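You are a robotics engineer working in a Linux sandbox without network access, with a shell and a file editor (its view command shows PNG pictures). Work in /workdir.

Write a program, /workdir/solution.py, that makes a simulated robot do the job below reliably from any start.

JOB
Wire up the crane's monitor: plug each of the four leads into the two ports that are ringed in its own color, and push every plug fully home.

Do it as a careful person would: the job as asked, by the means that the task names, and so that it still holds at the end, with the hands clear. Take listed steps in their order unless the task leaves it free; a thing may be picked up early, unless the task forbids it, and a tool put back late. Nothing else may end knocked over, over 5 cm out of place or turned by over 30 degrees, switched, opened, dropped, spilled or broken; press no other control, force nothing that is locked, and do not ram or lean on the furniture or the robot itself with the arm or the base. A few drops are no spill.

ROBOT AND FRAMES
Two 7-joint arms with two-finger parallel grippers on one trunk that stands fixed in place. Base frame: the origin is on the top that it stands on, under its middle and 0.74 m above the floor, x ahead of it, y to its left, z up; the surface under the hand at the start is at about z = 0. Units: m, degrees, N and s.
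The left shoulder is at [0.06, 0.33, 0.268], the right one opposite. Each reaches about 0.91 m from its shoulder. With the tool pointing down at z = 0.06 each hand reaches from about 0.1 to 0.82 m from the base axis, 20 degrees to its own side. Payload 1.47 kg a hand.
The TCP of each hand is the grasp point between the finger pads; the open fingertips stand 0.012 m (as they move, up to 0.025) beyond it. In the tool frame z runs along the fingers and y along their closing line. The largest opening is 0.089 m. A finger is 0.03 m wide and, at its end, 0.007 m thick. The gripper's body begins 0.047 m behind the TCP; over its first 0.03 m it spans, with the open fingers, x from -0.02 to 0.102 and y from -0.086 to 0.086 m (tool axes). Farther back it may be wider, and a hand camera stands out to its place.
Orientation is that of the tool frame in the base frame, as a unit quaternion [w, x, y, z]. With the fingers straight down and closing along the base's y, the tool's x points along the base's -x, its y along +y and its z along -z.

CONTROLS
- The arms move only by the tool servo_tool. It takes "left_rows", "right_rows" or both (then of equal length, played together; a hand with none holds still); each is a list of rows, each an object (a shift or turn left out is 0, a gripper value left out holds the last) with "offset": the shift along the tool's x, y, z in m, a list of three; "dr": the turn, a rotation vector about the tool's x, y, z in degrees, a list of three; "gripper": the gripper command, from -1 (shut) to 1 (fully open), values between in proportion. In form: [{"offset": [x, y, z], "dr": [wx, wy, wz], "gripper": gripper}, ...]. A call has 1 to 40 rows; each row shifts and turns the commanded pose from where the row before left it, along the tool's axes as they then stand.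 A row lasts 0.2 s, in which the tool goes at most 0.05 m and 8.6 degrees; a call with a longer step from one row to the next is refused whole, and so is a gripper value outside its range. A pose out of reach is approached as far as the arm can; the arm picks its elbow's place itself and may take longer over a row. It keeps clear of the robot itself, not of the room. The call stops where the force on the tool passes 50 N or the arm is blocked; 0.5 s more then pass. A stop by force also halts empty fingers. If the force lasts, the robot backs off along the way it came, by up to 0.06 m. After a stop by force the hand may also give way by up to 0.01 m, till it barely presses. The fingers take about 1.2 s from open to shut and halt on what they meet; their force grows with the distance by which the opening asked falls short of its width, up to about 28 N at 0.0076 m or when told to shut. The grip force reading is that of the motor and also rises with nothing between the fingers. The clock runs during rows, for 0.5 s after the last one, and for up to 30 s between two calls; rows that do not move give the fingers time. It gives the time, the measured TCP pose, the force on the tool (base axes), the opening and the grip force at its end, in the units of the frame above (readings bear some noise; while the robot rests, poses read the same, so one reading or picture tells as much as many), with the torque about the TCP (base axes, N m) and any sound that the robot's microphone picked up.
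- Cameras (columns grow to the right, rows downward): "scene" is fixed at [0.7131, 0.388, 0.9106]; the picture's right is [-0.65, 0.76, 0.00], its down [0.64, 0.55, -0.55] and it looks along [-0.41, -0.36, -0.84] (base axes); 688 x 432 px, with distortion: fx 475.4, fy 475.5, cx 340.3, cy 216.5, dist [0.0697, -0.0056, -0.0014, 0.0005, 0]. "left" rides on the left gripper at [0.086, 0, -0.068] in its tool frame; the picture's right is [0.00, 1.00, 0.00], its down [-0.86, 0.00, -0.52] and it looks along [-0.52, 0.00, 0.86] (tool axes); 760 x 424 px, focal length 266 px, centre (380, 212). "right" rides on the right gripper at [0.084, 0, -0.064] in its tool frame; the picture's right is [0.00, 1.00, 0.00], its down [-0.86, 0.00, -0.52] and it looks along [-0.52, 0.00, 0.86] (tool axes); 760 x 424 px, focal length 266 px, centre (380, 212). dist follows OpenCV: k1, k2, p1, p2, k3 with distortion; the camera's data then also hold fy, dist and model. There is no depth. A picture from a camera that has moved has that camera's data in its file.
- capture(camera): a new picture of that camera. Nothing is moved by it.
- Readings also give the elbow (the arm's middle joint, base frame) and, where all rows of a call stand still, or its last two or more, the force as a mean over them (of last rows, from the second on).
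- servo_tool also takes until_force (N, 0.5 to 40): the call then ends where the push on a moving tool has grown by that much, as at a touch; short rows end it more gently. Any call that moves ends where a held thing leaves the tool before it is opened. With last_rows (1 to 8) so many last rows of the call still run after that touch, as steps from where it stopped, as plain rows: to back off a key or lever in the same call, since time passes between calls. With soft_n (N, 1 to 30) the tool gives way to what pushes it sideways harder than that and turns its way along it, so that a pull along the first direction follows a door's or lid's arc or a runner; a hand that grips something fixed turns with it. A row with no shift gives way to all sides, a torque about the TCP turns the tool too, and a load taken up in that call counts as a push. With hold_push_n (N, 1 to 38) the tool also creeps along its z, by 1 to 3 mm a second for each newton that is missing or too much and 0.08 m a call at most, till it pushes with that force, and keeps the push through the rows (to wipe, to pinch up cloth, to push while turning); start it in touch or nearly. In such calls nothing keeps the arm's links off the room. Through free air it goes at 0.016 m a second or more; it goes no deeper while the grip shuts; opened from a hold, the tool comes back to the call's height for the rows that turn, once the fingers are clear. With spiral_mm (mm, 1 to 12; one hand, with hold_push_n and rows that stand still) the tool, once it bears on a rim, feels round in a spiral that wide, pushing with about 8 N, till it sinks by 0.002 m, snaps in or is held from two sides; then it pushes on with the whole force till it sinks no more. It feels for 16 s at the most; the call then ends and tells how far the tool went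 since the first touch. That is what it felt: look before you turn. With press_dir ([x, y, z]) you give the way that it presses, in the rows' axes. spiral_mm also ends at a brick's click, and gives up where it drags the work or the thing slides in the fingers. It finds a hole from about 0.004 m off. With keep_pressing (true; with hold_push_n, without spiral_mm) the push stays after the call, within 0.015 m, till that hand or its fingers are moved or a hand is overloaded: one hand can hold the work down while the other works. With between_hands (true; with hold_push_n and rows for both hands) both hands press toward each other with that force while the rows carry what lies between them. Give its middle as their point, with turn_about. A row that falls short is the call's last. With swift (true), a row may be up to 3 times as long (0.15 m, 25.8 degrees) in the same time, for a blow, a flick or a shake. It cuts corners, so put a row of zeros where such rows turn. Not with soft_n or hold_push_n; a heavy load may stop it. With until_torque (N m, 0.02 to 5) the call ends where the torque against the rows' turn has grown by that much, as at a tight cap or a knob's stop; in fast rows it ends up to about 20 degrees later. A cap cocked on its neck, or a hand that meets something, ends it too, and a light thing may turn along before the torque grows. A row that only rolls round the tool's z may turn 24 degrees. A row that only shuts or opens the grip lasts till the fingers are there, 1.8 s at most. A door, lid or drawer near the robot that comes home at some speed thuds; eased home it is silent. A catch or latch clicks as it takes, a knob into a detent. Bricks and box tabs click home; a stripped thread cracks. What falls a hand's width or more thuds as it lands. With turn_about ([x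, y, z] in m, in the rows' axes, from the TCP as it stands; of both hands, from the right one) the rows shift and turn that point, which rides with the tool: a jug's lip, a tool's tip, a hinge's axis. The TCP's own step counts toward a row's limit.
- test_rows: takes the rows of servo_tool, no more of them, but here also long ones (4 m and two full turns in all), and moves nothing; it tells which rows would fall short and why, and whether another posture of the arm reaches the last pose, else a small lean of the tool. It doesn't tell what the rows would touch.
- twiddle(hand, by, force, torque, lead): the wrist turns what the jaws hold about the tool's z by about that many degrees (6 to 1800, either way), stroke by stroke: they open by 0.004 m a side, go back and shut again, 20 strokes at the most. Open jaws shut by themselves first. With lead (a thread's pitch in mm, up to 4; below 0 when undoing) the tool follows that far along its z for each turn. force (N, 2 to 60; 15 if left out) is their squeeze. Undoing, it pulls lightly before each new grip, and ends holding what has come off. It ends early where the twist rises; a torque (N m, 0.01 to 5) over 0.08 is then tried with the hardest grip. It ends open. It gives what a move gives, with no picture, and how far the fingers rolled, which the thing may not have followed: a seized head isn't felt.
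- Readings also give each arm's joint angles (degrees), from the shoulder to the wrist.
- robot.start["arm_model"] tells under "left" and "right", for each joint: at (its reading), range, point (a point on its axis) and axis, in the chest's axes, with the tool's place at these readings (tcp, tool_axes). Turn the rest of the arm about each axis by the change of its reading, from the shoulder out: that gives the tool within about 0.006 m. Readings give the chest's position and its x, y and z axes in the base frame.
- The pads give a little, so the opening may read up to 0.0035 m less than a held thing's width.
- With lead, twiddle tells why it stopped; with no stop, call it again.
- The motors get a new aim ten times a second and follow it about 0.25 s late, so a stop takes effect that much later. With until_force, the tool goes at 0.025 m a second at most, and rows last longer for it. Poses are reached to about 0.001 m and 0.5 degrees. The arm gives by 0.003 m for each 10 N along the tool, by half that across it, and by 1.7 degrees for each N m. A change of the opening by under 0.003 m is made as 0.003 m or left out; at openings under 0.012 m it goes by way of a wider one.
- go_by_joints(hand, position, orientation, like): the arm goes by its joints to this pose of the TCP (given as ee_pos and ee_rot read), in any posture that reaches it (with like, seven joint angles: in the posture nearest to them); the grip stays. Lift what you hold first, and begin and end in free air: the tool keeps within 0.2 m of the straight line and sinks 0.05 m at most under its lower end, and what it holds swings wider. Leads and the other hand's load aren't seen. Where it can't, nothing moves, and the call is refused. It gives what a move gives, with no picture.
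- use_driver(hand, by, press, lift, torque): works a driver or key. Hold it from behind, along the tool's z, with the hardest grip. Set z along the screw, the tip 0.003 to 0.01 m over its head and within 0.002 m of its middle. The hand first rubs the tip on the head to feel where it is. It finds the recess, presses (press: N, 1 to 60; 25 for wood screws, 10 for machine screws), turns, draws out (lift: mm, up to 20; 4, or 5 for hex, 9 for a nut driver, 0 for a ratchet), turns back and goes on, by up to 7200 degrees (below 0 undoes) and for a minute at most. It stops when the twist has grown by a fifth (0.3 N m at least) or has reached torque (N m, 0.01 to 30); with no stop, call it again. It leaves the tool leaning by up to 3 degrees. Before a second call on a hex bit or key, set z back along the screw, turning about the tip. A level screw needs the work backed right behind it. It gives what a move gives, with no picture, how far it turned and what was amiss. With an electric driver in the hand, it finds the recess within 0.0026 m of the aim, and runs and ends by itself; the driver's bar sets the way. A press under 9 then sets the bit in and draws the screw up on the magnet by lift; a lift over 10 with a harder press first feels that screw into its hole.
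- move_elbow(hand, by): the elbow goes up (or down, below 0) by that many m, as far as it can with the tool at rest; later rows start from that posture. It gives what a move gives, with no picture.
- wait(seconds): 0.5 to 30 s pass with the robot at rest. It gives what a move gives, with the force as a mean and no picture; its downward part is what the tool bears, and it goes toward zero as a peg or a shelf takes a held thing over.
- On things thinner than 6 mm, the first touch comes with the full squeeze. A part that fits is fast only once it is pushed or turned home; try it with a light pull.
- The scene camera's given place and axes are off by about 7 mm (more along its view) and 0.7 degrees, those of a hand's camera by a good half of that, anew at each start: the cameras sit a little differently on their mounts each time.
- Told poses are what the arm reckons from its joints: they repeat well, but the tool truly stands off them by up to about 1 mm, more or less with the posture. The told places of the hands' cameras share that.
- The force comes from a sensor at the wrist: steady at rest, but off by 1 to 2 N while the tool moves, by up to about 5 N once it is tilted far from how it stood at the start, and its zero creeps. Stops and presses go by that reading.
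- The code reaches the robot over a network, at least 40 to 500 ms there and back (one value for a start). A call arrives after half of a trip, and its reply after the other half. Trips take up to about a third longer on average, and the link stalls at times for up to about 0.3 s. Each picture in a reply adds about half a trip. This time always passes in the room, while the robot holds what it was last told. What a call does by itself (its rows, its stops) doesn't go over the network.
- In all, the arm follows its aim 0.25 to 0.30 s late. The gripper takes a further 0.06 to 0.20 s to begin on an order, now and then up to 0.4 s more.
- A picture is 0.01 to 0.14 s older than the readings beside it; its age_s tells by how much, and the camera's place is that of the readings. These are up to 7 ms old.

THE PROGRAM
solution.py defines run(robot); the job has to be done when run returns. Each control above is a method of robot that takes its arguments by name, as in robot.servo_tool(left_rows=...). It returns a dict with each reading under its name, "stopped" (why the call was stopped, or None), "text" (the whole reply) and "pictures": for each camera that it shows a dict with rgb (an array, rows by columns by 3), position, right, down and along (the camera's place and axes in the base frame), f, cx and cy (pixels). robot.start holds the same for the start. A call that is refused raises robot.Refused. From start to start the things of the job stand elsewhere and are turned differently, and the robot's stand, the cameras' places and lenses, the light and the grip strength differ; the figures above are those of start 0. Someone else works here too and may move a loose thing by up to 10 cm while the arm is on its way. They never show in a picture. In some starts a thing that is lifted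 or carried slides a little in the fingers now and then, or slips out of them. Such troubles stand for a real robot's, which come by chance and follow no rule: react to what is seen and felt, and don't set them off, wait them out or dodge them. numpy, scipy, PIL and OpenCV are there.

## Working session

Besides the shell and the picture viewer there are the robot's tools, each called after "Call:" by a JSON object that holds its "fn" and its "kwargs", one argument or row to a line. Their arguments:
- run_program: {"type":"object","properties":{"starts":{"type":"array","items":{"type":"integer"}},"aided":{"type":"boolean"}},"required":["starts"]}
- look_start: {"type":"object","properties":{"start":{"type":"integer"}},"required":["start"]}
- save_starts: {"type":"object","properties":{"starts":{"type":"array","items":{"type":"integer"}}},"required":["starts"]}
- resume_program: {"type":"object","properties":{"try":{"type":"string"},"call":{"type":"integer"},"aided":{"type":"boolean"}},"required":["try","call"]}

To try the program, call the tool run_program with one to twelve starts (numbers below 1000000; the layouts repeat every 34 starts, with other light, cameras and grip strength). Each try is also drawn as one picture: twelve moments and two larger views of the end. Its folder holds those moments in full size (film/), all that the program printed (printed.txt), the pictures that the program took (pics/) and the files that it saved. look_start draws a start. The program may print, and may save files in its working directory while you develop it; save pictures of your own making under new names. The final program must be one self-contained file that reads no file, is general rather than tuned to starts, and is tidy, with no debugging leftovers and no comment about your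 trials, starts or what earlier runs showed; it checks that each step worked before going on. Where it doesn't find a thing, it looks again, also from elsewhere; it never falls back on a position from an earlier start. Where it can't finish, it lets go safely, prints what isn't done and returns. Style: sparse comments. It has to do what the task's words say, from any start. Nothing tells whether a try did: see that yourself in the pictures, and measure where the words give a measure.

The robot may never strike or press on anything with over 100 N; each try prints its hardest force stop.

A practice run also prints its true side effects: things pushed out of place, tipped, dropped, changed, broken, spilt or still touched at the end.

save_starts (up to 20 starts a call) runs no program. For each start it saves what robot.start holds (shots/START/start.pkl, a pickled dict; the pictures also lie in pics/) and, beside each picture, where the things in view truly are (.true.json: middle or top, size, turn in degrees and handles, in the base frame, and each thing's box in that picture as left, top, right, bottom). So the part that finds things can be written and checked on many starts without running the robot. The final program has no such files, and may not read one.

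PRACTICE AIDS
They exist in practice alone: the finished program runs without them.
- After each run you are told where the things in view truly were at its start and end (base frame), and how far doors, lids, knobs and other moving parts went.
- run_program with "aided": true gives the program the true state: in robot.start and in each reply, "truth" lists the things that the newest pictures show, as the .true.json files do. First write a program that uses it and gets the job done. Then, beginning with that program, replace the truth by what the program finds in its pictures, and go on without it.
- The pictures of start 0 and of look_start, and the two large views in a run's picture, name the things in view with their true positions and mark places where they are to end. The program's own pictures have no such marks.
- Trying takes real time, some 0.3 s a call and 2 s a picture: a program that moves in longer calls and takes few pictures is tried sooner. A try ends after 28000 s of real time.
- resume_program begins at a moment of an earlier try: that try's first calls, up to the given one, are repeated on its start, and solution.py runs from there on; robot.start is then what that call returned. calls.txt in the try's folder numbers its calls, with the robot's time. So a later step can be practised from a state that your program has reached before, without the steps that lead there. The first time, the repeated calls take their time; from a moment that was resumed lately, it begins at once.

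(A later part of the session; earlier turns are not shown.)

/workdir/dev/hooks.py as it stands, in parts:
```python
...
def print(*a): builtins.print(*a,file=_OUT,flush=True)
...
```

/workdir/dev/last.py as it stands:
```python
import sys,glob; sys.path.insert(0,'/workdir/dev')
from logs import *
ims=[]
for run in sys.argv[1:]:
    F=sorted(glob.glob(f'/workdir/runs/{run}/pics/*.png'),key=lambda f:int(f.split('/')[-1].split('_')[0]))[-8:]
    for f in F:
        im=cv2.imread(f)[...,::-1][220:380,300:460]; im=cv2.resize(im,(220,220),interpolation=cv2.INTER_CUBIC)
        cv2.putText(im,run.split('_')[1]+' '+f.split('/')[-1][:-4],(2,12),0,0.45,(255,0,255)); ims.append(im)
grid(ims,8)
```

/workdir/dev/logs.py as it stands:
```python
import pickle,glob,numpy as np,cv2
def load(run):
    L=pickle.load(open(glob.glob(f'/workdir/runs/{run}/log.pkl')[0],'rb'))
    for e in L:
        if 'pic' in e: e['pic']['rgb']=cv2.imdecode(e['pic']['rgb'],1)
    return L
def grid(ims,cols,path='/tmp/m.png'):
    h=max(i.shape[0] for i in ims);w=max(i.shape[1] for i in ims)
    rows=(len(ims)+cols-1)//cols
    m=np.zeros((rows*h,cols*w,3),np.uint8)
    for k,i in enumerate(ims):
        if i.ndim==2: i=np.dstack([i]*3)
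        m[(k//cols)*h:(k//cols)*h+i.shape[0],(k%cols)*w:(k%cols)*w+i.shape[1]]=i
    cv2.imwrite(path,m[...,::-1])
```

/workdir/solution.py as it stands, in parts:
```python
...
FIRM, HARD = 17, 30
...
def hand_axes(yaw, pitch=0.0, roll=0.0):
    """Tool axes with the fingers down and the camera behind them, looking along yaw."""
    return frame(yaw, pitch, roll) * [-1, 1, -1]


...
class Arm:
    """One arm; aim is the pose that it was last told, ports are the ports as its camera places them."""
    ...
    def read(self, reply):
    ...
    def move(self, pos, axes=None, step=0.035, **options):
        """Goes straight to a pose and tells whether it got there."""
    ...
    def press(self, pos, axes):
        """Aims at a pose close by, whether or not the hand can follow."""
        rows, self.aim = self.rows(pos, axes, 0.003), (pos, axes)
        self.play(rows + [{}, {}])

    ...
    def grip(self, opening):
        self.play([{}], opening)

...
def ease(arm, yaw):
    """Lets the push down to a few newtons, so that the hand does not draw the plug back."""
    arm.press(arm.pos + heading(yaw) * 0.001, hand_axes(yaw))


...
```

View /tmp/m.png

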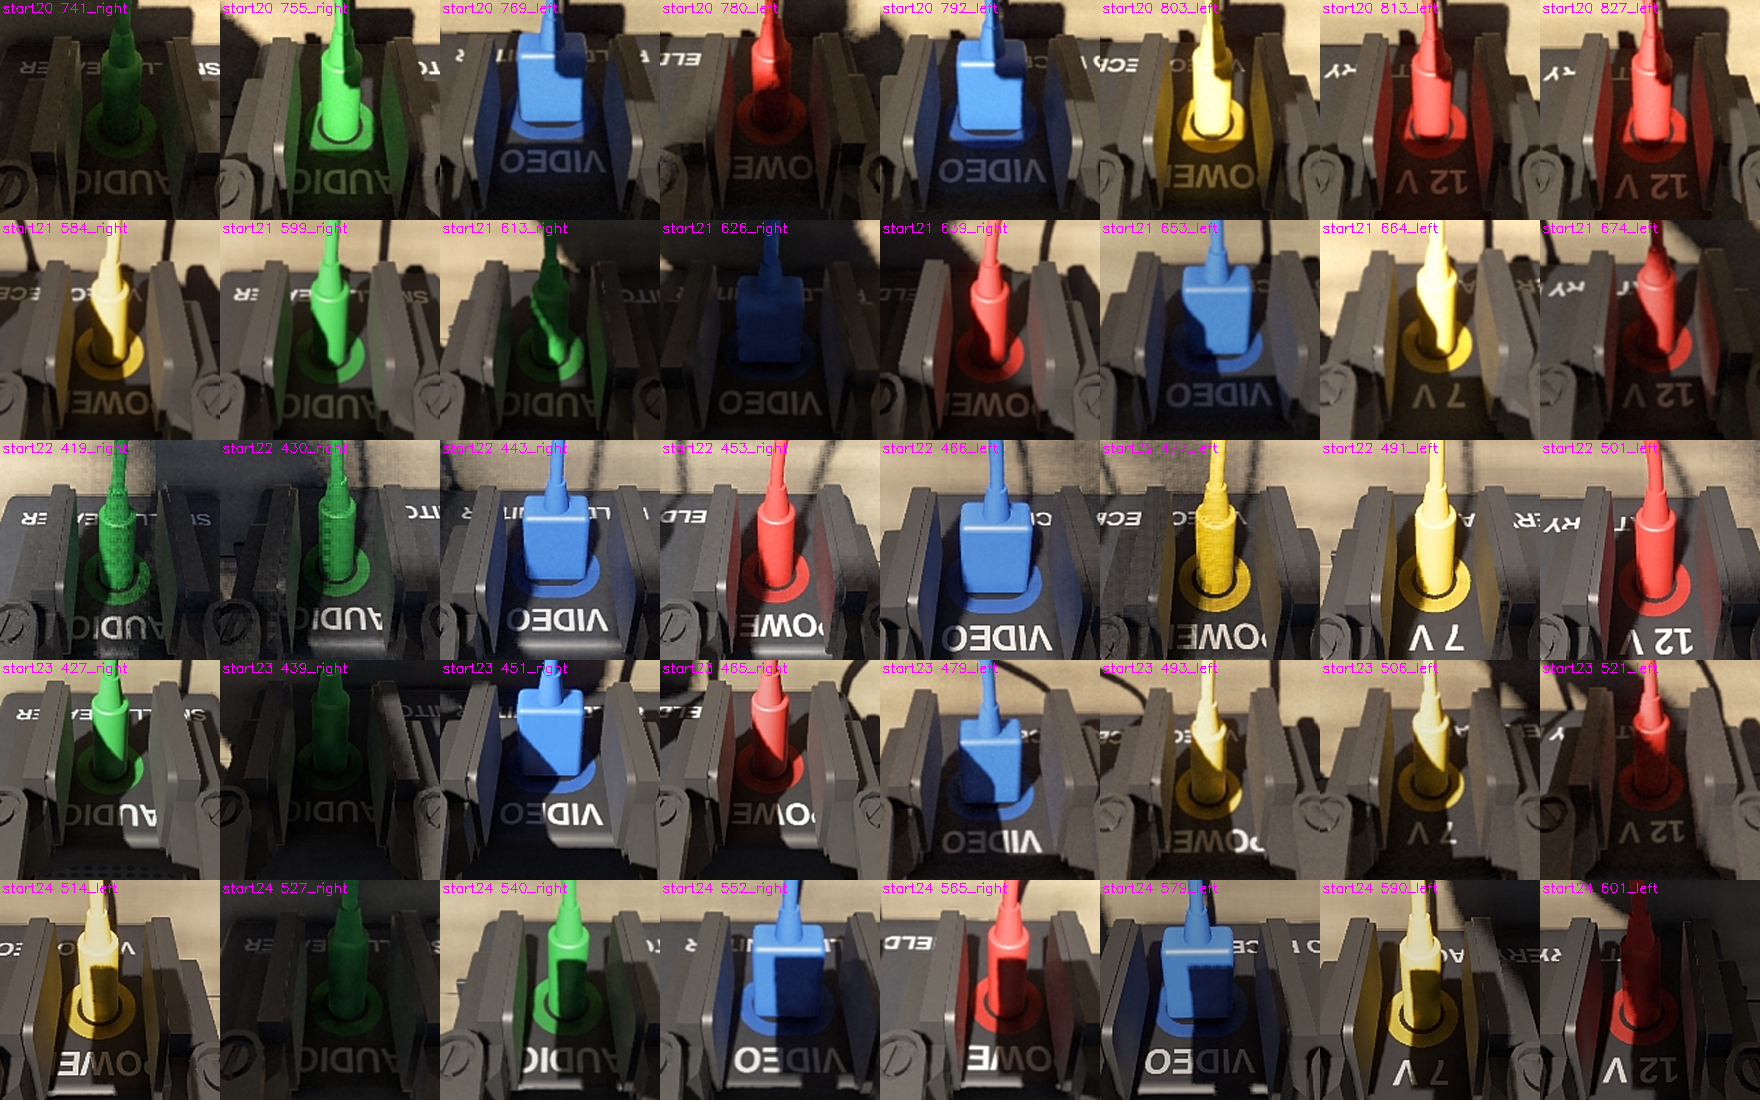

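Call:
{"fn": "run_program", "kwargs": {
  "starts": [25,26,27,28,29,30,31,32,33]
}}

```text
start 25: the program ran to its end; ended at 939 s after 565 calls; force stops 0; side effects: none; picture: runs/025_start25/film.png
truly, at the start (base frame, m): yellow lead middle [0.228, 0.338, 0.003]; yellow plug middle [0.336, 0.372, 0.006], turned -93.0 degrees; yellow plug middle [0.332, 0.292, 0.006], turned -93.0 degrees; red lead middle [0.277, 0.112, 0.002]; red plug middle [0.373, 0.249, 0.006], turned -78.0 degrees; red plug middle [0.419, 0.023, 0.006], turned -78.0 degrees; blue lead middle [0.232, -0.15, 0.003]; blue plug middle [0.31, -0.06, 0.006], turned -63.0 degrees; blue plug middle [0.35, -0.141, 0.006], turned -63.0 degrees; green lead middle [0.264, -0.266, 0.003]; green plug middle [0.379, -0.255, 0.006], turned -105.0 degrees; green plug middle [0.359, -0.333, 0.006], turned -105.0 degrees
truly, at the end (base frame, m): yellow lead middle [0.333, 0.218, 0.023]; yellow plug middle [0.435, 0.28, 0.045], turned -91.0 degrees; yellow plug middle [0.435, 0.165, 0.045], turned -90.0 degrees; red lead middle [0.347, 0.167, 0.017]; red plug middle [0.435, 0.35, 0.045], turned -90.0 degrees; red plug middle [0.435, -0.015, 0.045], turned -90.0 degrees; blue lead middle [0.333, 0.015, 0.022]; blue plug middle [0.435, 0.105, 0.045], turned -90.0 degrees; blue plug middle [0.434, -0.075, 0.045], turned -90.0 degrees; green lead middle [0.334, -0.205, 0.023]; green plug middle [0.437, -0.135, 0.045], turned -90.0 degrees; green plug middle [0.437, -0.275, 0.045], turned -90.0 degrees

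start 26: the program ran to its end; ended at 971 s after 524 calls; force stops 0; side effects: none; picture: runs/025_start26/film.png
truly, at the start (base frame, m): yellow lead middle [0.282, 0.471, 0.003]; yellow plug middle [0.384, 0.521, 0.006], turned -85.0 degrees; yellow plug middle [0.392, 0.441, 0.006], turned -85.0 degrees; red lead middle [0.258, 0.121, 0.002]; red plug middle [0.323, 0.275, 0.006], turned -66.0 degrees; red plug middle [0.416, 0.065, 0.006], turned -66.0 degrees; blue lead middle [0.301, -0.08, 0.003]; blue plug middle [0.394, -0.007, 0.006], turned -74.0 degrees; blue plug middle [0.419, -0.093, 0.006], turned -74.0 degrees; green lead middle [0.25, -0.178, 0.003]; green plug middle [0.361, -0.143, 0.006], turned -92.0 degrees; green plug middle [0.357, -0.223, 0.006], turned -93.0 degrees
truly, at the end (base frame, m): yellow lead middle [0.333, 0.32, 0.024]; yellow plug middle [0.435, 0.38, 0.045], turned -90.0 degrees; yellow plug middle [0.435, 0.265, 0.045], turned -90.0 degrees; red lead middle [0.347, 0.266, 0.017]; red plug middle [0.435, 0.45, 0.045], turned -90.0 degrees; red plug middle [0.435, 0.085, 0.045], turned -90.0 degrees; blue lead middle [0.333, 0.115, 0.022]; blue plug middle [0.435, 0.205, 0.045], turned -90.0 degrees; blue plug middle [0.434, 0.025, 0.045], turned -90.0 degrees; green lead middle [0.334, -0.105, 0.023]; green plug middle [0.437, -0.035, 0.045], turned -90.0 degrees; green plug middle [0.437, -0.175, 0.045], turned -90.0 degrees

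start 27: the program ran to its end; ended at 744 s after 458 calls; force stops 0; side effects: none; picture: runs/025_start27/film.png
truly, at the start (base frame, m): yellow lead middle [0.306, 0.259, 0.003]; yellow plug middle [0.415, 0.292, 0.006], turned -94.0 degrees; yellow plug middle [0.41, 0.212, 0.006], turned -94.0 degrees; red lead middle [0.225, 0.073, 0.003]; red plug middle [0.371, 0.155, 0.006], turned -104.0 degrees; red plug middle [0.315, -0.067, 0.006], turned -105.0 degrees; blue lead middle [0.275, -0.067, 0.003]; blue plug middle [0.382, -0.014, 0.006], turned -86.0 degrees; blue plug middle [0.388, -0.104, 0.006], turned -86.0 degrees; green lead middle [0.283, -0.243, 0.003]; green plug middle [0.358, -0.155, 0.006], turned -61.0 degrees; green plug middle [0.398, -0.225, 0.006], turned -61.0 degrees
truly, at the end (base frame, m): yellow lead middle [0.332, 0.172, 0.023]; yellow plug middle [0.435, 0.23, 0.045], turned -90.0 degrees; yellow plug middle [0.435, 0.115, 0.045], turned -90.0 degrees; red lead middle [0.342, 0.116, 0.026]; red plug middle [0.435, 0.3, 0.045], turned -90.0 degrees; red plug middle [0.435, -0.065, 0.045], turned -90.0 degrees; blue lead middle [0.333, -0.035, 0.022]; blue plug middle [0.435, 0.055, 0.045], turned -90.0 degrees; blue plug middle [0.434, -0.125, 0.045], turned -90.0 degrees; green lead middle [0.334, -0.256, 0.023]; green plug middle [0.437, -0.185, 0.045], turned -90.0 degrees; green plug middle [0.437, -0.325, 0.045], turned -90.0 degrees

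start 28: the program ran to its end; ended at 935 s after 552 calls; force stops 0; side effects: none; picture: runs/025_start28/film.png
truly, at the start (base frame, m): yellow lead middle [0.216, 0.396, 0.003]; yellow plug middle [0.328, 0.376, 0.006], turned -121.0 degrees; yellow plug middle [0.288, 0.307, 0.006], turned -121.0 degrees; red lead middle [0.254, 0.132, 0.002]; red plug middle [0.368, 0.254, 0.006], turned -86.0 degrees; red plug middle [0.382, 0.025, 0.006], turned -86.0 degrees; blue lead middle [0.256, -0.086, 0.003]; blue plug middle [0.374, -0.098, 0.006], turned -118.0 degrees; blue plug middle [0.332, -0.177, 0.006], turned -118.0 degrees; green lead middle [0.315, -0.343, 0.003]; green plug middle [0.419, -0.293, 0.006], turned -85.0 degrees; green plug middle [0.427, -0.373, 0.006], turned -85.0 degrees
truly, at the end (base frame, m): yellow lead middle [0.333, 0.214, 0.023]; yellow plug middle [0.435, 0.28, 0.045], turned -91.0 degrees; yellow plug middle [0.435, 0.165, 0.045], turned -90.0 degrees; red lead middle [0.347, 0.166, 0.017]; red plug middle [0.435, 0.35, 0.045], turned -91.0 degrees; red plug middle [0.435, -0.015, 0.045], turned -90.0 degrees; blue lead middle [0.334, 0.016, 0.022]; blue plug middle [0.435, 0.105, 0.045], turned -90.0 degrees; blue plug middle [0.434, -0.075, 0.045], turned -90.0 degrees; green lead middle [0.334, -0.204, 0.023]; green plug middle [0.437, -0.135, 0.045], turned -90.0 degrees; green plug middle [0.437, -0.275, 0.045], turned -89.0 degrees

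start 29: the program ran to its end; ended at 972 s after 565 calls; force stops 0; side effects: none; picture: runs/025_start29/film.png
truly, at the start (base frame, m): yellow lead middle [0.312, 0.317, 0.003]; yellow plug middle [0.388, 0.402, 0.006], turned -62.0 degrees; yellow plug middle [0.425, 0.331, 0.006], turned -62.0 degrees; red lead middle [0.193, 0.01, 0.002]; red plug middle [0.283, 0.151, 0.006], turned -76.0 degrees; red plug middle [0.339, -0.072, 0.006], turned -76.0 degrees; blue lead middle [0.298, 0.059, 0.003]; blue plug middle [0.412, 0.094, 0.006], turned -95.0 degrees; blue plug middle [0.404, 0.004, 0.006], turned -95.0 degrees; green lead middle [0.216, -0.189, 0.003]; green plug middle [0.327, -0.157, 0.006], turned -94.0 degrees; green plug middle [0.321, -0.237, 0.006], turned -94.0 degrees
truly, at the end (base frame, m): yellow lead middle [0.332, 0.272, 0.023]; yellow plug middle [0.435, 0.33, 0.045], turned -91.0 degrees; yellow plug middle [0.435, 0.215, 0.045], turned -90.0 degrees; red lead middle [0.343, 0.214, 0.032]; red plug middle [0.435, 0.4, 0.045], turned -90.0 degrees; red plug middle [0.435, 0.035, 0.045], turned -90.0 degrees; blue lead middle [0.364, 0.077, 0.029]; blue plug middle [0.435, 0.155, 0.045], turned -90.0 degrees; blue plug middle [0.434, -0.025, 0.045], turned -90.0 degrees; green lead middle [0.333, -0.156, 0.023]; green plug middle [0.437, -0.085, 0.045], turned -90.0 degrees; green plug middle [0.437, -0.225, 0.045], turned -90.0 degrees

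start 30: the program ran to its end; ended at 932 s after 538 calls; force stops 0; side effects: none; picture: runs/025_start30/film.png
truly, at the start (base frame, m): yellow lead middle [0.302, 0.206, 0.003]; yellow plug middle [0.395, 0.272, 0.006], turned -75.0 degrees; yellow plug middle [0.416, 0.194, 0.006], turned -75.0 degrees; red lead middle [0.135, 0.036, 0.003]; red plug middle [0.264, 0.142, 0.006], turned -94.0 degrees; red plug middle [0.248, -0.087, 0.006], turned -93.0 degrees; blue lead middle [0.25, -0.111, 0.004]; blue plug middle [0.325, -0.061, 0.006], turned -68.0 degrees; blue plug middle [0.36, -0.144, 0.006], turned -68.0 degrees; green lead middle [0.211, -0.2, 0.003]; green plug middle [0.326, -0.214, 0.006], turned -117.0 degrees; green plug middle [0.289, -0.285, 0.006], turned -117.0 degrees
truly, at the end (base frame, m): yellow lead middle [0.332, 0.223, 0.022]; yellow plug middle [0.435, 0.28, 0.045], turned -89.0 degrees; yellow plug middle [0.435, 0.165, 0.045], turned -89.0 degrees; red lead middle [0.341, 0.166, 0.027]; red plug middle [0.435, 0.35, 0.044], turned -90.0 degrees; red plug middle [0.435, -0.015, 0.045], turned -90.0 degrees; blue lead middle [0.351, 0.039, 0.019]; blue plug middle [0.434, 0.105, 0.045], turned -90.0 degrees; blue plug middle [0.434, -0.075, 0.045], turned -90.0 degrees; green lead middle [0.333, -0.206, 0.023]; green plug middle [0.437, -0.135, 0.045], turned -90.0 degrees; green plug middle [0.437, -0.275, 0.045], turned -90.0 degrees

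start 31: the program ran to its end; ended at 906 s after 482 calls; force stops 0; side effects: none; picture: runs/025_start31/film.png
truly, at the start (base frame, m): yellow lead middle [0.29, 0.416, 0.003]; yellow plug middle [0.404, 0.418, 0.006], turned -109.0 degrees; yellow plug middle [0.378, 0.342, 0.006], turned -109.0 degrees; red lead middle [0.261, 0.146, 0.002]; red plug middle [0.389, 0.254, 0.006], turned -93.0 degrees; red plug middle [0.376, 0.024, 0.006], turned -93.0 degrees; blue lead middle [0.279, -0.107, 0.003]; blue plug middle [0.377, -0.039, 0.006], turned -77.0 degrees; blue plug middle [0.397, -0.127, 0.006], turned -77.0 degrees; green lead middle [0.312, -0.274, 0.003]; green plug middle [0.426, -0.293, 0.006], turned -120.0 degrees; green plug middle [0.387, -0.363, 0.006], turned -120.0 degrees
truly, at the end (base frame, m): yellow lead middle [0.332, 0.22, 0.023]; yellow plug middle [0.435, 0.28, 0.045], turned -90.0 degrees; yellow plug middle [0.435, 0.165, 0.045], turned -90.0 degrees; red lead middle [0.347, 0.166, 0.017]; red plug middle [0.435, 0.35, 0.045], turned -90.0 degrees; red plug middle [0.435, -0.015, 0.045], turned -90.0 degrees; blue lead middle [0.333, 0.015, 0.022]; blue plug middle [0.435, 0.105, 0.045], turned -90.0 degrees; blue plug middle [0.434, -0.075, 0.045], turned -90.0 degrees; green lead middle [0.334, -0.205, 0.023]; green plug middle [0.437, -0.135, 0.045], turned -90.0 degrees; green plug middle [0.437, -0.275, 0.045], turned -90.0 degrees

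start 32: the program ran to its end; ended at 893 s after 534 calls; force stops 0; side effects: none; picture: runs/025_start32/film.png
truly, at the start (base frame, m): yellow lead middle [0.302, 0.256, 0.003]; yellow plug middle [0.41, 0.293, 0.006], turned -92.0 degrees; yellow plug middle [0.408, 0.213, 0.006], turned -92.0 degrees; red lead middle [0.186, -0.026, 0.003]; red plug middle [0.339, 0.044, 0.006], turned -109.0 degrees; red plug middle [0.262, -0.175, 0.006], turned -107.0 degrees; blue lead middle [0.25, -0.176, 0.003]; blue plug middle [0.346, -0.107, 0.006], turned -77.0 degrees; blue plug middle [0.367, -0.195, 0.006], turned -77.0 degrees; green lead middle [0.3, -0.385, 0.003]; green plug middle [0.384, -0.305, 0.006], turned -66.0 degrees; green plug middle [0.416, -0.378, 0.006], turned -66.0 degrees
truly, at the end (base frame, m): yellow lead middle [0.332, 0.172, 0.021]; yellow plug middle [0.435, 0.23, 0.045], turned -91.0 degrees; yellow plug middle [0.435, 0.115, 0.044], turned -90.0 degrees; red lead middle [0.341, 0.116, 0.027]; red plug middle [0.433, 0.3, 0.045], turned -90.0 degrees; red plug middle [0.434, -0.065, 0.046], turned -91.0 degrees; blue lead middle [0.333, -0.035, 0.021]; blue plug middle [0.434, 0.055, 0.045], turned -90.0 degrees; blue plug middle [0.434, -0.125, 0.045], turned -90.0 degrees; green lead middle [0.333, -0.255, 0.022]; green plug middle [0.437, -0.185, 0.045], turned -90.0 degrees; green plug middle [0.437, -0.325, 0.044], turned -90.0 degrees

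start 33: the program ran to its end; ended at 810 s after 484 calls; force stops 0; side effects: none; picture: runs/025_start33/film.png
truly, at the start (base frame, m): yellow lead middle [0.314, 0.475, 0.003]; yellow plug middle [0.428, 0.461, 0.006], turned -118.0 degrees; yellow plug middle [0.391, 0.39, 0.006], turned -118.0 degrees; red lead middle [0.19, 0.094, 0.002]; red plug middle [0.28, 0.235, 0.006], turned -76.0 degrees; red plug middle [0.336, 0.012, 0.006], turned -76.0 degrees; blue lead middle [0.282, 0.077, 0.003]; blue plug middle [0.378, 0.147, 0.006], turned -76.0 degrees; blue plug middle [0.4, 0.06, 0.006], turned -76.0 degrees; green lead middle [0.185, -0.062, 0.003]; green plug middle [0.294, -0.022, 0.006], turned -90.0 degrees; green plug middle [0.294, -0.102, 0.006], turned -90.0 degrees
truly, at the end (base frame, m): yellow lead middle [0.332, 0.321, 0.022]; yellow plug middle [0.435, 0.38, 0.045], turned -90.0 degrees; yellow plug middle [0.435, 0.265, 0.045], turned -90.0 degrees; red lead middle [0.34, 0.268, 0.029]; red plug middle [0.435, 0.45, 0.045], turned -90.0 degrees; red plug middle [0.435, 0.085, 0.046], turned -90.0 degrees; blue lead middle [0.333, 0.115, 0.022]; blue plug middle [0.435, 0.205, 0.045], turned -90.0 degrees; blue plug middle [0.435, 0.025, 0.045], turned -90.0 degrees; green lead middle [0.334, -0.106, 0.023]; green plug middle [0.437, -0.035, 0.045], turned -90.0 degrees; green plug middle [0.437, -0.175, 0.045], turned -90.0 degrees
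```

```bash
cd /workdir; for d in runs/025_*; do cut -c1-200 $d/printed.txt; done; python3 dev/last.py 025_start32 025_start30 025_start29 025_start28; tail -40 runs/025_start32/calls.txt | tr '\n' ';'
```

```text
495 835.8 s servo_tool;496 837.1 s servo_tool;497 838.3 s servo_tool;498 839.6 s servo_tool;499 842.2 s servo_tool;500 843.9 s servo_tool;501 844.0 s capture;502 845.6 s servo_tool;503 846.9 s servo_tool;504 848.7 s servo_tool;505 850.0 s servo_tool;506 852.8 s servo_tool;507 854.0 s servo_tool;508 855.5 s servo_tool;509 856.9 s servo_tool;510 858.4 s servo_tool;511 859.8 s servo_tool;512 861.7 s servo_tool;513 863.4 s servo_tool;514 863.5 s capture;515 865.1 s servo_tool;516 866.3 s servo_tool;517 867.8 s servo_tool;518 869.0 s servo_tool;519 871.9 s servo_tool;520 873.1 s servo_tool;521 874.6 s servo_tool;522 876.0 s servo_tool;523 877.5 s servo_tool;524 878.9 s servo_tool;525 880.1 s servo_tool;526 881.4 s servo_tool;527 882.6 s servo_tool;528 884.9 s servo_tool;529 886.6 s servo_tool;530 886.7 s capture;531 888.3 s servo_tool;532 889.5 s servo_tool;533 891.6 s servo_tool;534 893.1 s go_by_joints;
```

View /tmp/m.png

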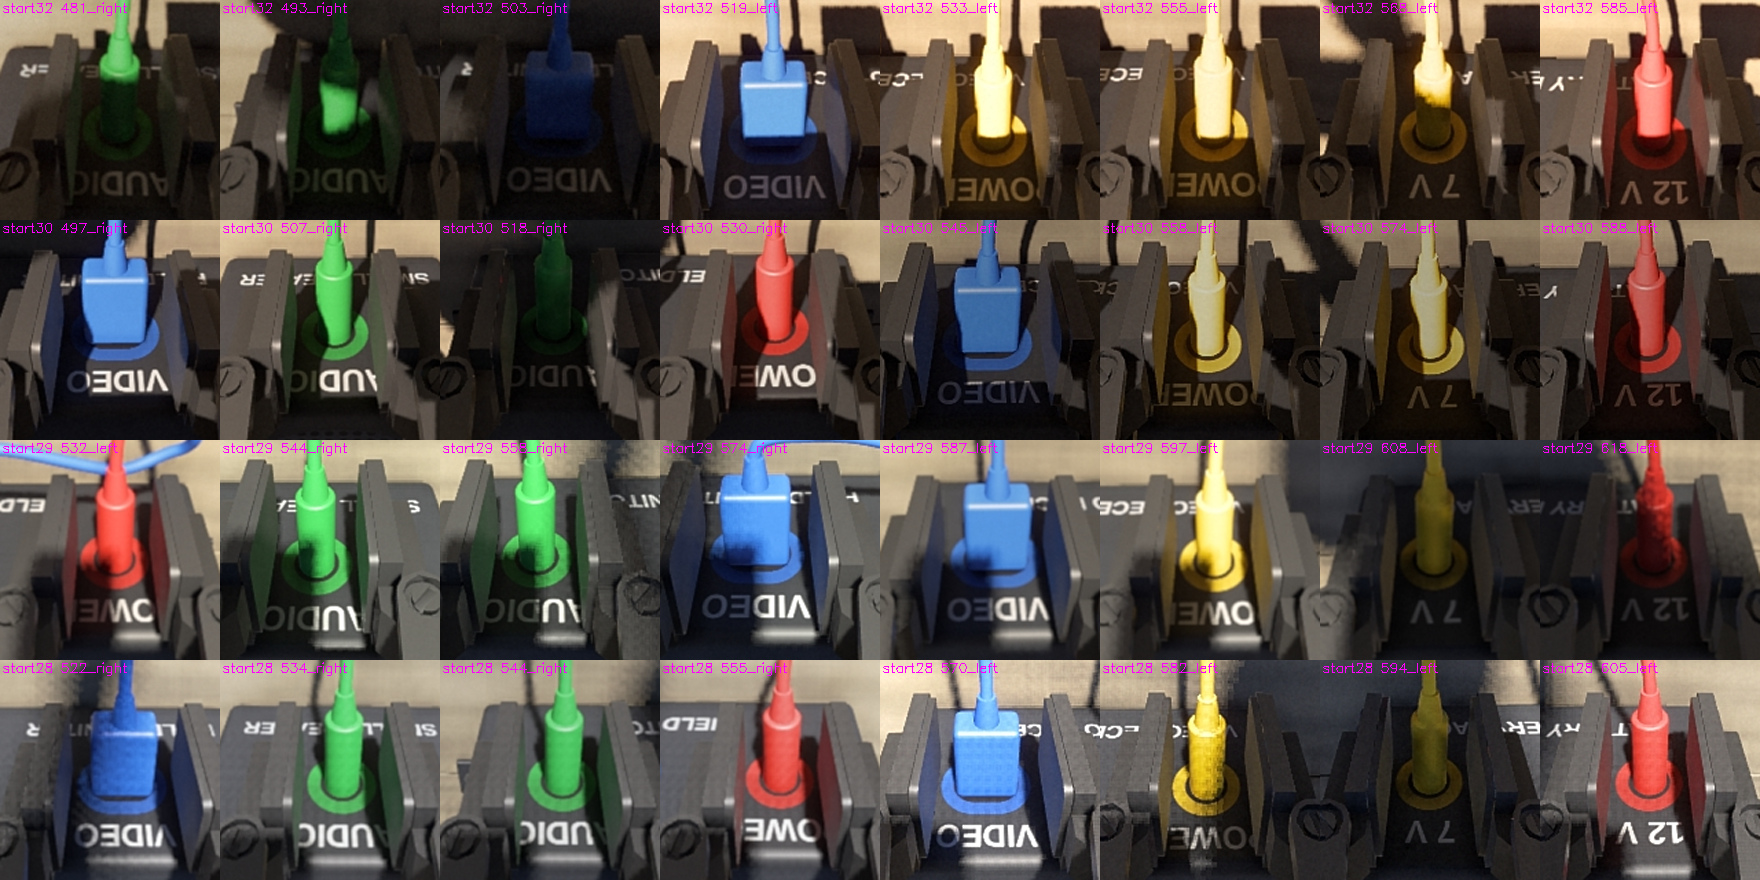

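View /workdir/runs/025_start32/film.png

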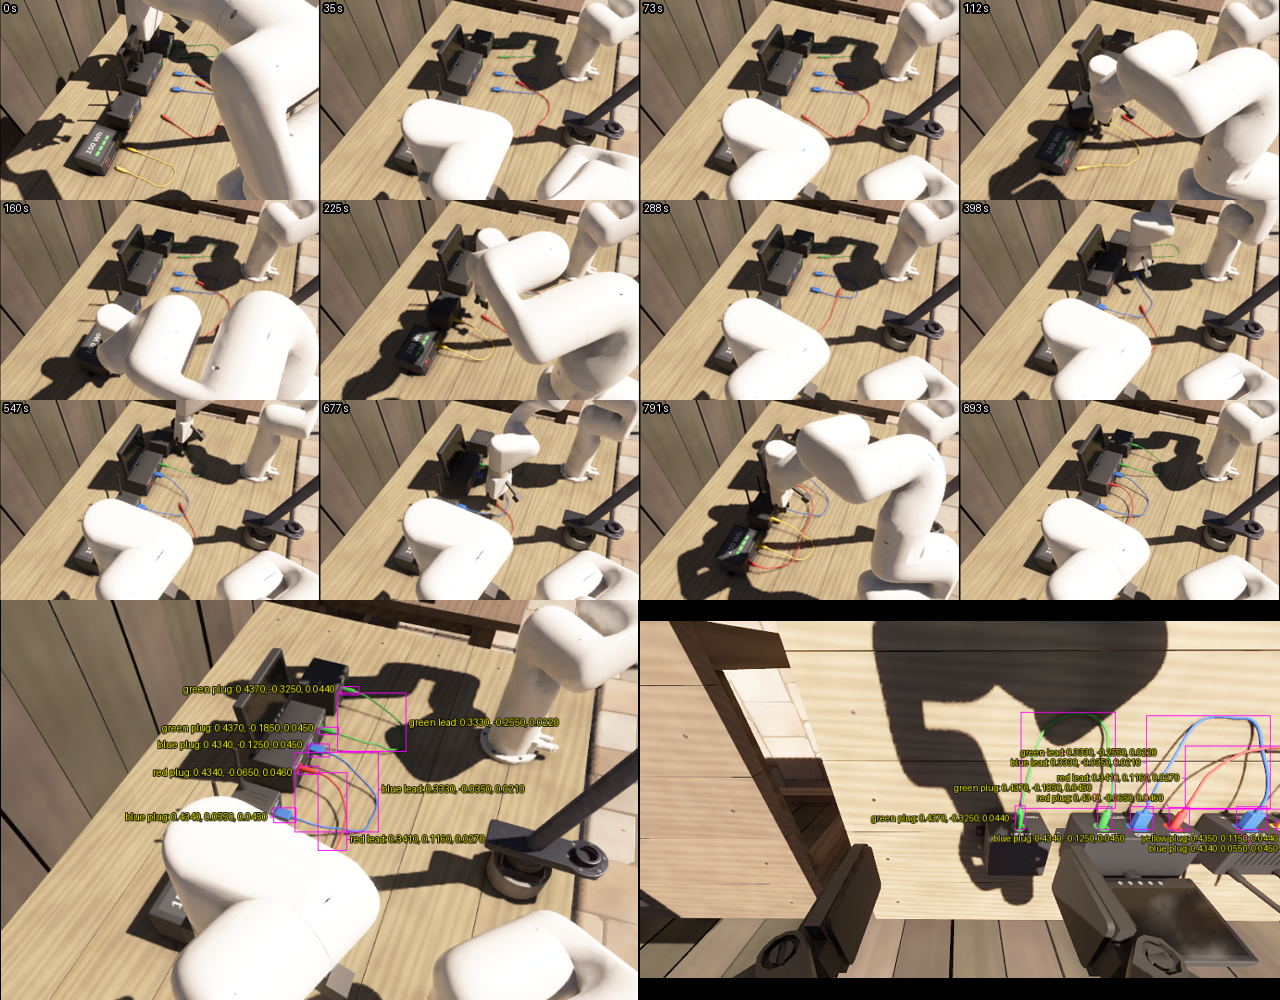

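```bash
cd /workdir; cp solution.py /workdir/dev/final_v1.py; python3 - <<'EOF'
s=open('/workdir/dev/final_v1.py').read()
s+='''

def run(robot):
    arm=Arm(robot,"left")
    def show(tag):
        r=robot.capture(camera="left")
        T=[(t['name'][0],t['centre'],t['yaw'],t.get('tilt')) for t in r['truth'] if t['name']=='red plug']
        print(tag,(arm.pos*1000).round(1),'aim',(arm.aim[0]*1000).round(1),arm.force,round(arm.width*1000,1),T,flush=True)
    show('start')
    zero=arm.force
    arm.grip(0); show('gripped')
    spot=arm.pos
    for k in range(10):
        force=(arm.force-zero)
        if -force[0]>=FIRM: break
        step = np.clip(0.0006 * (FIRM + force[0]), 0.001, 0.003), *np.clip(0.00022 * force[1:], -0.002, 0.002)
        arm.press(arm.aim[0]+step,hand_axes(0)); show('push')
    ease(arm,0); show('ease')
    arm.grip(0.026); show('open')
    robot.wait(seconds=10); show('wait')
    arm.move([*arm.pos[:2],0.125]); show('up')
    robot.wait(seconds=20); show('wait')
'''
open('/workdir/solution.py','w').write(s)
EOF
```

```text
(no output)
```

Call:
{"fn": "resume_program", "kwargs": {
  "try": "025_start32",
  "call": 518,
  "aided": true
}}

```text
start 32: the program ran to its end; ended at 924 s after 33 calls; force stops 0; side effects: none; picture: runs/026_start32/film.png
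truly, at the start (base frame, m): yellow lead middle [0.302, 0.256, 0.003]; yellow plug middle [0.41, 0.293, 0.006], turned -92.0 degrees; yellow plug middle [0.408, 0.213, 0.006], turned -92.0 degrees; red lead middle [0.186, -0.026, 0.003]; red plug middle [0.339, 0.044, 0.006], turned -109.0 degrees; red plug middle [0.262, -0.175, 0.006], turned -107.0 degrees; blue lead middle [0.25, -0.176, 0.003]; blue plug middle [0.346, -0.107, 0.006], turned -77.0 degrees; blue plug middle [0.367, -0.195, 0.006], turned -77.0 degrees; green lead middle [0.3, -0.385, 0.003]; green plug middle [0.384, -0.305, 0.006], turned -66.0 degrees; green plug middle [0.416, -0.378, 0.006], turned -66.0 degrees
truly, at the end (base frame, m): yellow lead middle [0.332, 0.172, 0.021]; yellow plug middle [0.435, 0.23, 0.045], turned -91.0 degrees; yellow plug middle [0.435, 0.115, 0.044], turned -90.0 degrees; red lead middle [0.342, 0.116, 0.028]; red plug middle [0.435, 0.3, 0.045], turned -89.0 degrees; red plug middle [0.434, -0.065, 0.046], turned -91.0 degrees; blue lead middle [0.333, -0.035, 0.021]; blue plug middle [0.434, 0.055, 0.045], turned -90.0 degrees; blue plug middle [0.434, -0.125, 0.045], turned -90.0 degrees; green lead middle [0.333, -0.255, 0.022]; green plug middle [0.437, -0.185, 0.045], turned -90.0 degrees; green plug middle [0.437, -0.325, 0.044], turned -90.0 degrees
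, 0.3, 0.045], -89.0, 91), ('r', [0.434, -0.065, 0.046], -91.0, 88)]
gripped [426.7 298.  108.4] aim [426.8 298.  108.5] [-0.1  0.6  0.4] 0.0 [('r', [0.435, 0.3, 0.045], -89.0, 91), ('r', [0.434, -0.065, 0.046], -91.0, 88)]
push [429.9 298.  108.3] aim [429.8 298.  108.5] [-0.2  0.4  0.4] 0.0 [('r', [0.435, 0.3, 0.045], -89.0, 91), ('r', [0.434, -0.065, 0.046], -91.0, 88)]
push [432.7 297.7 108.5] aim [432.8 298.  108.5] [-0.1  0.2  0.4] 0.0 [('r', [0.435, 0.3, 0.045], -89.0, 91), ('r', [0.434, -0.065, 0.046], -91.0, 88)]
push [435.5 297.7 108.4] aim [435.8 298.  108.5] [-0.2  0.4  0.3] 0.0 [('r', [0.435, 0.3, 0.045], -89.0, 91), ('r', [0.434, -0.065, 0.046], -91.0, 88)]
push [438.4 297.6 108.1] aim [438.8 298.  108.5] [0.1 0.4 0.6] 0.0 [('r', [0.435, 0.3, 0.045], -89.0, 91), ('r', [0.434, -0.065, 0.046], -91.0, 88)]
push [441.8 298.1 108.1] aim [441.8 298.  108.5] [-0.2  0.4  0.2] 0.0 [('r', [0.435, 0.3, 0.045], -89.0, 91), ('r', [0.434, -0.065, 0.046], -91.0, 88)]
push [445.  297.9 108. ] aim [444.8 298.  108.5] [-0.2  0.2  0.4] 0.0 [('r', [0.435, 0.3, 0.045], -89.0, 91), ('r', [0.434, -0.065, 0.046], -91.0, 88)]
push [447.7 297.5 107.8] aim [447.8 298.  108.5] [-0.1  0.2  0.4] 0.0 [('r', [0.435, 0.3, 0.045], -89.0, 91), ('r', [0.434, -0.065, 0.046], -91.0, 88)]
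push [450.6 297.5 108.3] aim [450.8 297.9 108.5] [0.  0.3 0.5] 0.0 [('r', [0.435, 0.3, 0.045], -89.0, 91), ('r', [0.434, -0.065, 0.046], -91.0, 88)]
push [453.9 298.2 108.3] aim [453.8 297.9 108.5] [-0.1  0.2  0.5] 0.0 [('r', [0.435, 0.3, 0.045], -89.0, 91), ('r', [0.434, -0.065, 0.046], -91.0, 88)]
push [456.5 298.1 108. ] aim [456.8 297.8 108.5] [-0.2  0.4  0.5] 0.0 [('r', [0.435, 0.3, 0.045], -89.0, 91), ('r', [0.434, -0.065, 0.046], -91.0, 88)]
ease [457.2 298.4 108.1] aim [457.5 298.1 108. ] [-0.2  0.6  0.4] 0.0 [('r', [0.435, 0.3, 0.045], -89.0, 91), ('r', [0.434, -0.065, 0.046], -91.0, 88)]
open [457.2 298.3 108. ] aim [457.5 298.1 108. ] [-0.2  0.4  0.5] 26.0 [('r', [0.435, 0.3, 0.045], -89.0, 91), ('r', [0.434, -0.065, 0.046], -91.0, 88)]
wait [457.2 298.3 108. ] aim [457.5 298.1 108. ] [-0.2  0.4  0.5] 26.0 [('r', [0.435, 0.3, 0.045], -89.0, 91), ('r', [0.434, -0.065, 0.046], -91.0, 88)]
up [457.7 298.3 125. ] aim [457.2 298.3 125. ] [-0.2  0.4  0.5] 26.0 [('r', [0.435, 0.3, 0.045], -89.0, 91), ('r', [0.434, -0.065, 0.046], -91.0, 88)]
wait [457.7 298.3 125. ] aim [457.2 298.3 125. ] [-0.2  0.4  0.5] 26.0 [('r', [0.435, 0.3, 0.045], -89.0, 91), ('r', [0.434, -0.065, 0.046], -91.0, 88)]
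```

```bash
cd /workdir; python3 - <<'EOF'
s=open('/workdir/dev/final_v1.py').read()
s+='''

def run(robot):
    arm=Arm(robot,"left")
    def show(tag):
        r=robot.capture(camera="left")
        T=[(t['centre'],t['yaw'],t.get('tilt')) for t in r['truth'] if t['name']=='red plug' and t['centre'][1]>0.2]
        print(tag,(arm.pos*1000).round(1),(arm.aim[0]*1000).round(1),arm.force,round(arm.width*1000,1),*T,flush=True)
    show('start')
    zero=arm.force
    arm.grip(0); show('gripped')
    spot=arm.pos
    for k in range(10):
        force=(arm.force-zero)
        if -force[0]>=FIRM or arm.pos[0]>spot[0]+0.006: break
        step = np.clip(0.0006 * (FIRM + force[0]), 0.001, 0.003), *np.clip(0.00022 * force[1:], -0.002, 0.002)
        arm.press(arm.aim[0]+step,hand_axes(0)); show('push')
    ease(arm,0); show('ease')
    arm.grip(0.026); show('open')
    arm.move([*arm.pos[:2],0.125]); show('up')
    robot.wait(seconds=20); show('wait')
'''
open('/workdir/solution.py','w').write(s)
EOF
```

```text
(no output)
```

Call:
{"fn": "resume_program", "kwargs": {
  "try": "025_start32",
  "call": 519,
  "aided": true
}}

```text
start 32: the program ran to its end; ended at 908 s after 21 calls; force stops 0; side effects: none; picture: runs/027_start32/film.png
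truly, at the start (base frame, m): yellow lead middle [0.302, 0.256, 0.003]; yellow plug middle [0.41, 0.293, 0.006], turned -92.0 degrees; yellow plug middle [0.408, 0.213, 0.006], turned -92.0 degrees; red lead middle [0.186, -0.026, 0.003]; red plug middle [0.339, 0.044, 0.006], turned -109.0 degrees; red plug middle [0.262, -0.175, 0.006], turned -107.0 degrees; blue lead middle [0.25, -0.176, 0.003]; blue plug middle [0.346, -0.107, 0.006], turned -77.0 degrees; blue plug middle [0.367, -0.195, 0.006], turned -77.0 degrees; green lead middle [0.3, -0.385, 0.003]; green plug middle [0.384, -0.305, 0.006], turned -66.0 degrees; green plug middle [0.416, -0.378, 0.006], turned -66.0 degrees
truly, at the end (base frame, m): yellow lead middle [0.332, 0.172, 0.021]; yellow plug middle [0.435, 0.23, 0.045], turned -91.0 degrees; yellow plug middle [0.435, 0.115, 0.044], turned -90.0 degrees; red lead middle [0.342, 0.117, 0.028]; red plug middle [0.435, 0.3, 0.045], turned -90.0 degrees; red plug middle [0.434, -0.065, 0.046], turned -91.0 degrees; blue lead middle [0.333, -0.035, 0.021]; blue plug middle [0.434, 0.055, 0.045], turned -90.0 degrees; blue plug middle [0.434, -0.125, 0.045], turned -90.0 degrees; green lead middle [0.333, -0.255, 0.022]; green plug middle [0.437, -0.185, 0.045], turned -90.0 degrees; green plug middle [0.437, -0.325, 0.044], turned -90.0 degrees
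start [426.7 297.6  63.2] [426.7 297.6  63.2] [-0.2  0.4  0.5] 26.3 ([0.435, 0.3, 0.045], -89.0, 91)
gripped [426.6 300.1  62.9] [426.7 297.6  63.2] [-0.5  5.   1. ] 12.0 ([0.435, 0.3, 0.045], -89.0, 91)
push [426.7 300.1  63. ] [429.7 298.6  63.3] [-6.8  2.8  5.1] 12.0 ([0.435, 0.3, 0.045], -90.0, 91)
push [427.  300.2  63.2] [432.7 299.1  64.3] [-12.4   2.2   6.5] 12.0 ([0.435, 0.3, 0.045], -90.0, 90)
push [427.4 300.1  63.3] [435.6 299.5  65.6] [-15.9   2.4   6.2] 12.0 ([0.435, 0.3, 0.045], -90.0, 90)
push [427.5 300.2  63.4] [436.6 300.   66.9] [-15.    1.2   1.6] 12.0 ([0.435, 0.3, 0.045], -90.0, 90)
push [427.5 300.2  63.4] [437.9 300.2  67.1] [-17.3   0.5   2.7] 12.0 ([0.435, 0.3, 0.045], -90.0, 90)
ease [427.1 300.3  62.9] [428.5 300.2  63.4] [-2.6 -0.5  1.3] 12.0 ([0.435, 0.3, 0.045], -90.0, 91)
open [428.7 299.9  63.4] [428.5 300.2  63.4] [-0.1  0.3  0.4] 26.3 ([0.435, 0.3, 0.045], -90.0, 91)
up [428.2 300.1 125. ] [428.7 299.9 125. ] [-0.2  0.3  0.4] 26.3 ([0.435, 0.3, 0.045], -90.0, 91)
wait [428.2 300.1 125. ] [428.7 299.9 125. ] [-0.2  0.3  0.4] 26.3 ([0.435, 0.3, 0.045], -90.0, 91)
```

```bash
cd /workdir; python3 - <<'EOF'
s=open('/workdir/dev/final_v1.py').read()
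s+='''

def run(robot):
    arm=Arm(robot,"left")
    def show(tag):
        r=robot.capture(camera="left")
        T=[(t['centre'],t['yaw'],t.get('tilt')) for t in r['truth'] if t['name']=='red plug' and t['centre'][1]>0.2]
        print(tag,(arm.pos*1000).round(1),(arm.aim[0]*1000).round(1),arm.force,round(arm.width*1000,1),*T,flush=True)
    print([l for l in robot.start['text'].splitlines() if not l.startswith(('right','chest'))])
    show('start')
    arm.grip(0.026); show('open')
    arm.move([*arm.pos[:2],0.125]); show('up')
'''
open('/workdir/solution.py','w').write(s)
EOF
```

```text
(no output)
```

Call:
{"fn": "resume_program", "kwargs": {
  "try": "025_start32",
  "call": 527,
  "aided": true
}}

```text
start 32: the program ran to its end; ended at 888 s after 6 calls; force stops 0; side effects: none; picture: runs/028_start32/film.png
truly, at the start (base frame, m): yellow lead middle [0.302, 0.256, 0.003]; yellow plug middle [0.41, 0.293, 0.006], turned -92.0 degrees; yellow plug middle [0.408, 0.213, 0.006], turned -92.0 degrees; red lead middle [0.186, -0.026, 0.003]; red plug middle [0.339, 0.044, 0.006], turned -109.0 degrees; red plug middle [0.262, -0.175, 0.006], turned -107.0 degrees; blue lead middle [0.25, -0.176, 0.003]; blue plug middle [0.346, -0.107, 0.006], turned -77.0 degrees; blue plug middle [0.367, -0.195, 0.006], turned -77.0 degrees; green lead middle [0.3, -0.385, 0.003]; green plug middle [0.384, -0.305, 0.006], turned -66.0 degrees; green plug middle [0.416, -0.378, 0.006], turned -66.0 degrees
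truly, at the end (base frame, m): yellow lead middle [0.332, 0.172, 0.021]; yellow plug middle [0.435, 0.23, 0.045], turned -91.0 degrees; yellow plug middle [0.435, 0.115, 0.044], turned -90.0 degrees; red lead middle [0.342, 0.117, 0.028]; red plug middle [0.435, 0.3, 0.045], turned -90.0 degrees; red plug middle [0.434, -0.065, 0.046], turned -91.0 degrees; blue lead middle [0.333, -0.035, 0.021]; blue plug middle [0.434, 0.055, 0.045], turned -90.0 degrees; blue plug middle [0.434, -0.125, 0.045], turned -90.0 degrees; green lead middle [0.333, -0.255, 0.022]; green plug middle [0.437, -0.185, 0.045], turned -90.0 degrees; green plug middle [0.437, -0.325, 0.044], turned -90.0 degrees
['time: 882.8', 'left_ee_pos: [0.4274, 0.3003, 0.0636]', 'left_ee_rot: [-0.013, 0.003, 1.0, 0.0]', 'left_contact_force: [-17.4, 0.4, 2.6]', 'left_mean force: [-17.31, 0.55, 2.64]', 'left_torque: [-0.02, 0.16, 0.07]', 'left_gripper_width: 0.012', 'left_grasp_force: 28.5', 'left_joint angles: [47.1, -0.3, -42.6, 148.1, -0.2, 33.6, -175.7]', 'left_elbow: [0.1111, 0.3271, 0.5612]', "left joints allow a turn about the tool's z of: [40.0, -360.0]"]
start [427.4 300.3  63.6] [427.4 300.3  63.6] [-17.4   0.4   2.6] 12.0 ([0.435, 0.3, 0.045], -90.0, 90)
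open [427.4 300.3  63.6] [427.4 300.3  63.6] [-0.2  0.4  0.6] 26.3 ([0.435, 0.3, 0.045], -90.0, 90)
up [435.4 299.8 129.8] [435.4 299.8 129.8] [-0.1  0.3  0.5] 26.3 ([0.435, 0.3, 0.045], -90.0, 90)
```

Call:
{"fn": "resume_program", "kwargs": {
  "try": "025_start32",
  "call": 528,
  "aided": true
}}

```text
start 32: the program ran to its end; ended at 890 s after 6 calls; force stops 0; side effects: none; picture: runs/029_start32/film.png
truly, at the start (base frame, m): yellow lead middle [0.302, 0.256, 0.003]; yellow plug middle [0.41, 0.293, 0.006], turned -92.0 degrees; yellow plug middle [0.408, 0.213, 0.006], turned -92.0 degrees; red lead middle [0.186, -0.026, 0.003]; red plug middle [0.339, 0.044, 0.006], turned -109.0 degrees; red plug middle [0.262, -0.175, 0.006], turned -107.0 degrees; blue lead middle [0.25, -0.176, 0.003]; blue plug middle [0.346, -0.107, 0.006], turned -77.0 degrees; blue plug middle [0.367, -0.195, 0.006], turned -77.0 degrees; green lead middle [0.3, -0.385, 0.003]; green plug middle [0.384, -0.305, 0.006], turned -66.0 degrees; green plug middle [0.416, -0.378, 0.006], turned -66.0 degrees
truly, at the end (base frame, m): yellow lead middle [0.332, 0.172, 0.021]; yellow plug middle [0.435, 0.23, 0.045], turned -91.0 degrees; yellow plug middle [0.435, 0.115, 0.044], turned -90.0 degrees; red lead middle [0.341, 0.116, 0.027]; red plug middle [0.433, 0.3, 0.045], turned -90.0 degrees; red plug middle [0.434, -0.065, 0.046], turned -91.0 degrees; blue lead middle [0.333, -0.035, 0.021]; blue plug middle [0.434, 0.055, 0.045], turned -90.0 degrees; blue plug middle [0.434, -0.125, 0.045], turned -90.0 degrees; green lead middle [0.333, -0.255, 0.022]; green plug middle [0.437, -0.185, 0.045], turned -90.0 degrees; green plug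 middle [0.437, -0.325, 0.044], turned -90.0 degrees
['time: 884.9', 'left_ee_pos: [0.4254, 0.3, 0.063]', 'left_ee_rot: [0.002, -0.001, 1.0, 0.001]', 'left_contact_force: [8.7, 5.4, 0.1]', 'left_mean force: [8.87, 5.31, 0.23]', 'left_torque: [0.05, -0.03, 0.15]', 'left_gripper_width: 0.012', 'left_grasp_force: 27.9', 'left_joint angles: [72.2, -3.5, -68.2, 150.0, -6.4, 31.3, -170.5]', 'left_elbow: [0.1067, 0.3432, 0.5622]', "left joints allow a turn about the tool's z of: [40.0, -340.0]"]
start [425.4 300.   63. ] [425.4 300.   63. ] [8.7 5.4 0.1] 12.0 ([0.433, 0.3, 0.045], -90.0, 91)
open [425.4 300.   63. ] [425.4 300.   63. ] [-0.1  0.1  0.5] 25.5 ([0.433, 0.3, 0.045], -90.0, 91)
up [422.4 297.1 124.9] [425.4 300.  125. ] [-0.1  0.3  0.5] 25.5 ([0.433, 0.3, 0.045], -90.0, 91)
```

```bash
cd /workdir; grep "\] out .*true" runs/01[37]*/trace.txt runs/02[23]*/trace.txt | sed -E 's/.*runs\/([^/]*).*out ([a-z]*) .*true \[([0-9.]*), .*/\2 \3/' | sort | uniq -c; grep -B1 "\] out .*true \[44[89]\.[0-4]" runs/01[37]*/trace.txt runs/02[23]*/trace.txt | grep -v "^--" | cut -c1-200 | head -40
```

```text
     86 blue 449.5
     42 blue 450.5
    123 green 450.0
      3 red 449.0
    119 red 450.0
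    125 yellow 450.0
runs/013_start12/trace.txt-    push -2.2/8(-1,5) -2.0/16(-0,8) -1.9/13 -1.7/16 -1.6/20(1,5) yz [-0.2 -0.9]
runs/013_start12/trace.txt:[582/154] out red 1.7 sup 0.88 true [449.0, 349.7, 44.0] -1.0 tilt 93
runs/013_start13/trace.txt-    push -7.6/1 -5.5/4 -4.6/9 -3.0/10 -2.8/12 -2.5/13 -1.7/17 2.0/14* 2.0/17 yz [ 0.6 -0.8]
runs/013_start13/trace.txt:[102/46] out red -0.0 sup 0.97 true [449.0, 85.3, 46.0] 1.0 tilt 87
runs/022_start714010/trace.txt-    push 0.5/8(-2,4) 1.8/9 3.3/11 3.4/18(-3,5) yz [0.2 0.7]
runs/022_start714010/trace.txt:[521/161] out red 1.7 sup 0.86 true [449.0, -15.3, 44.0] -1.0 tilt 93
```

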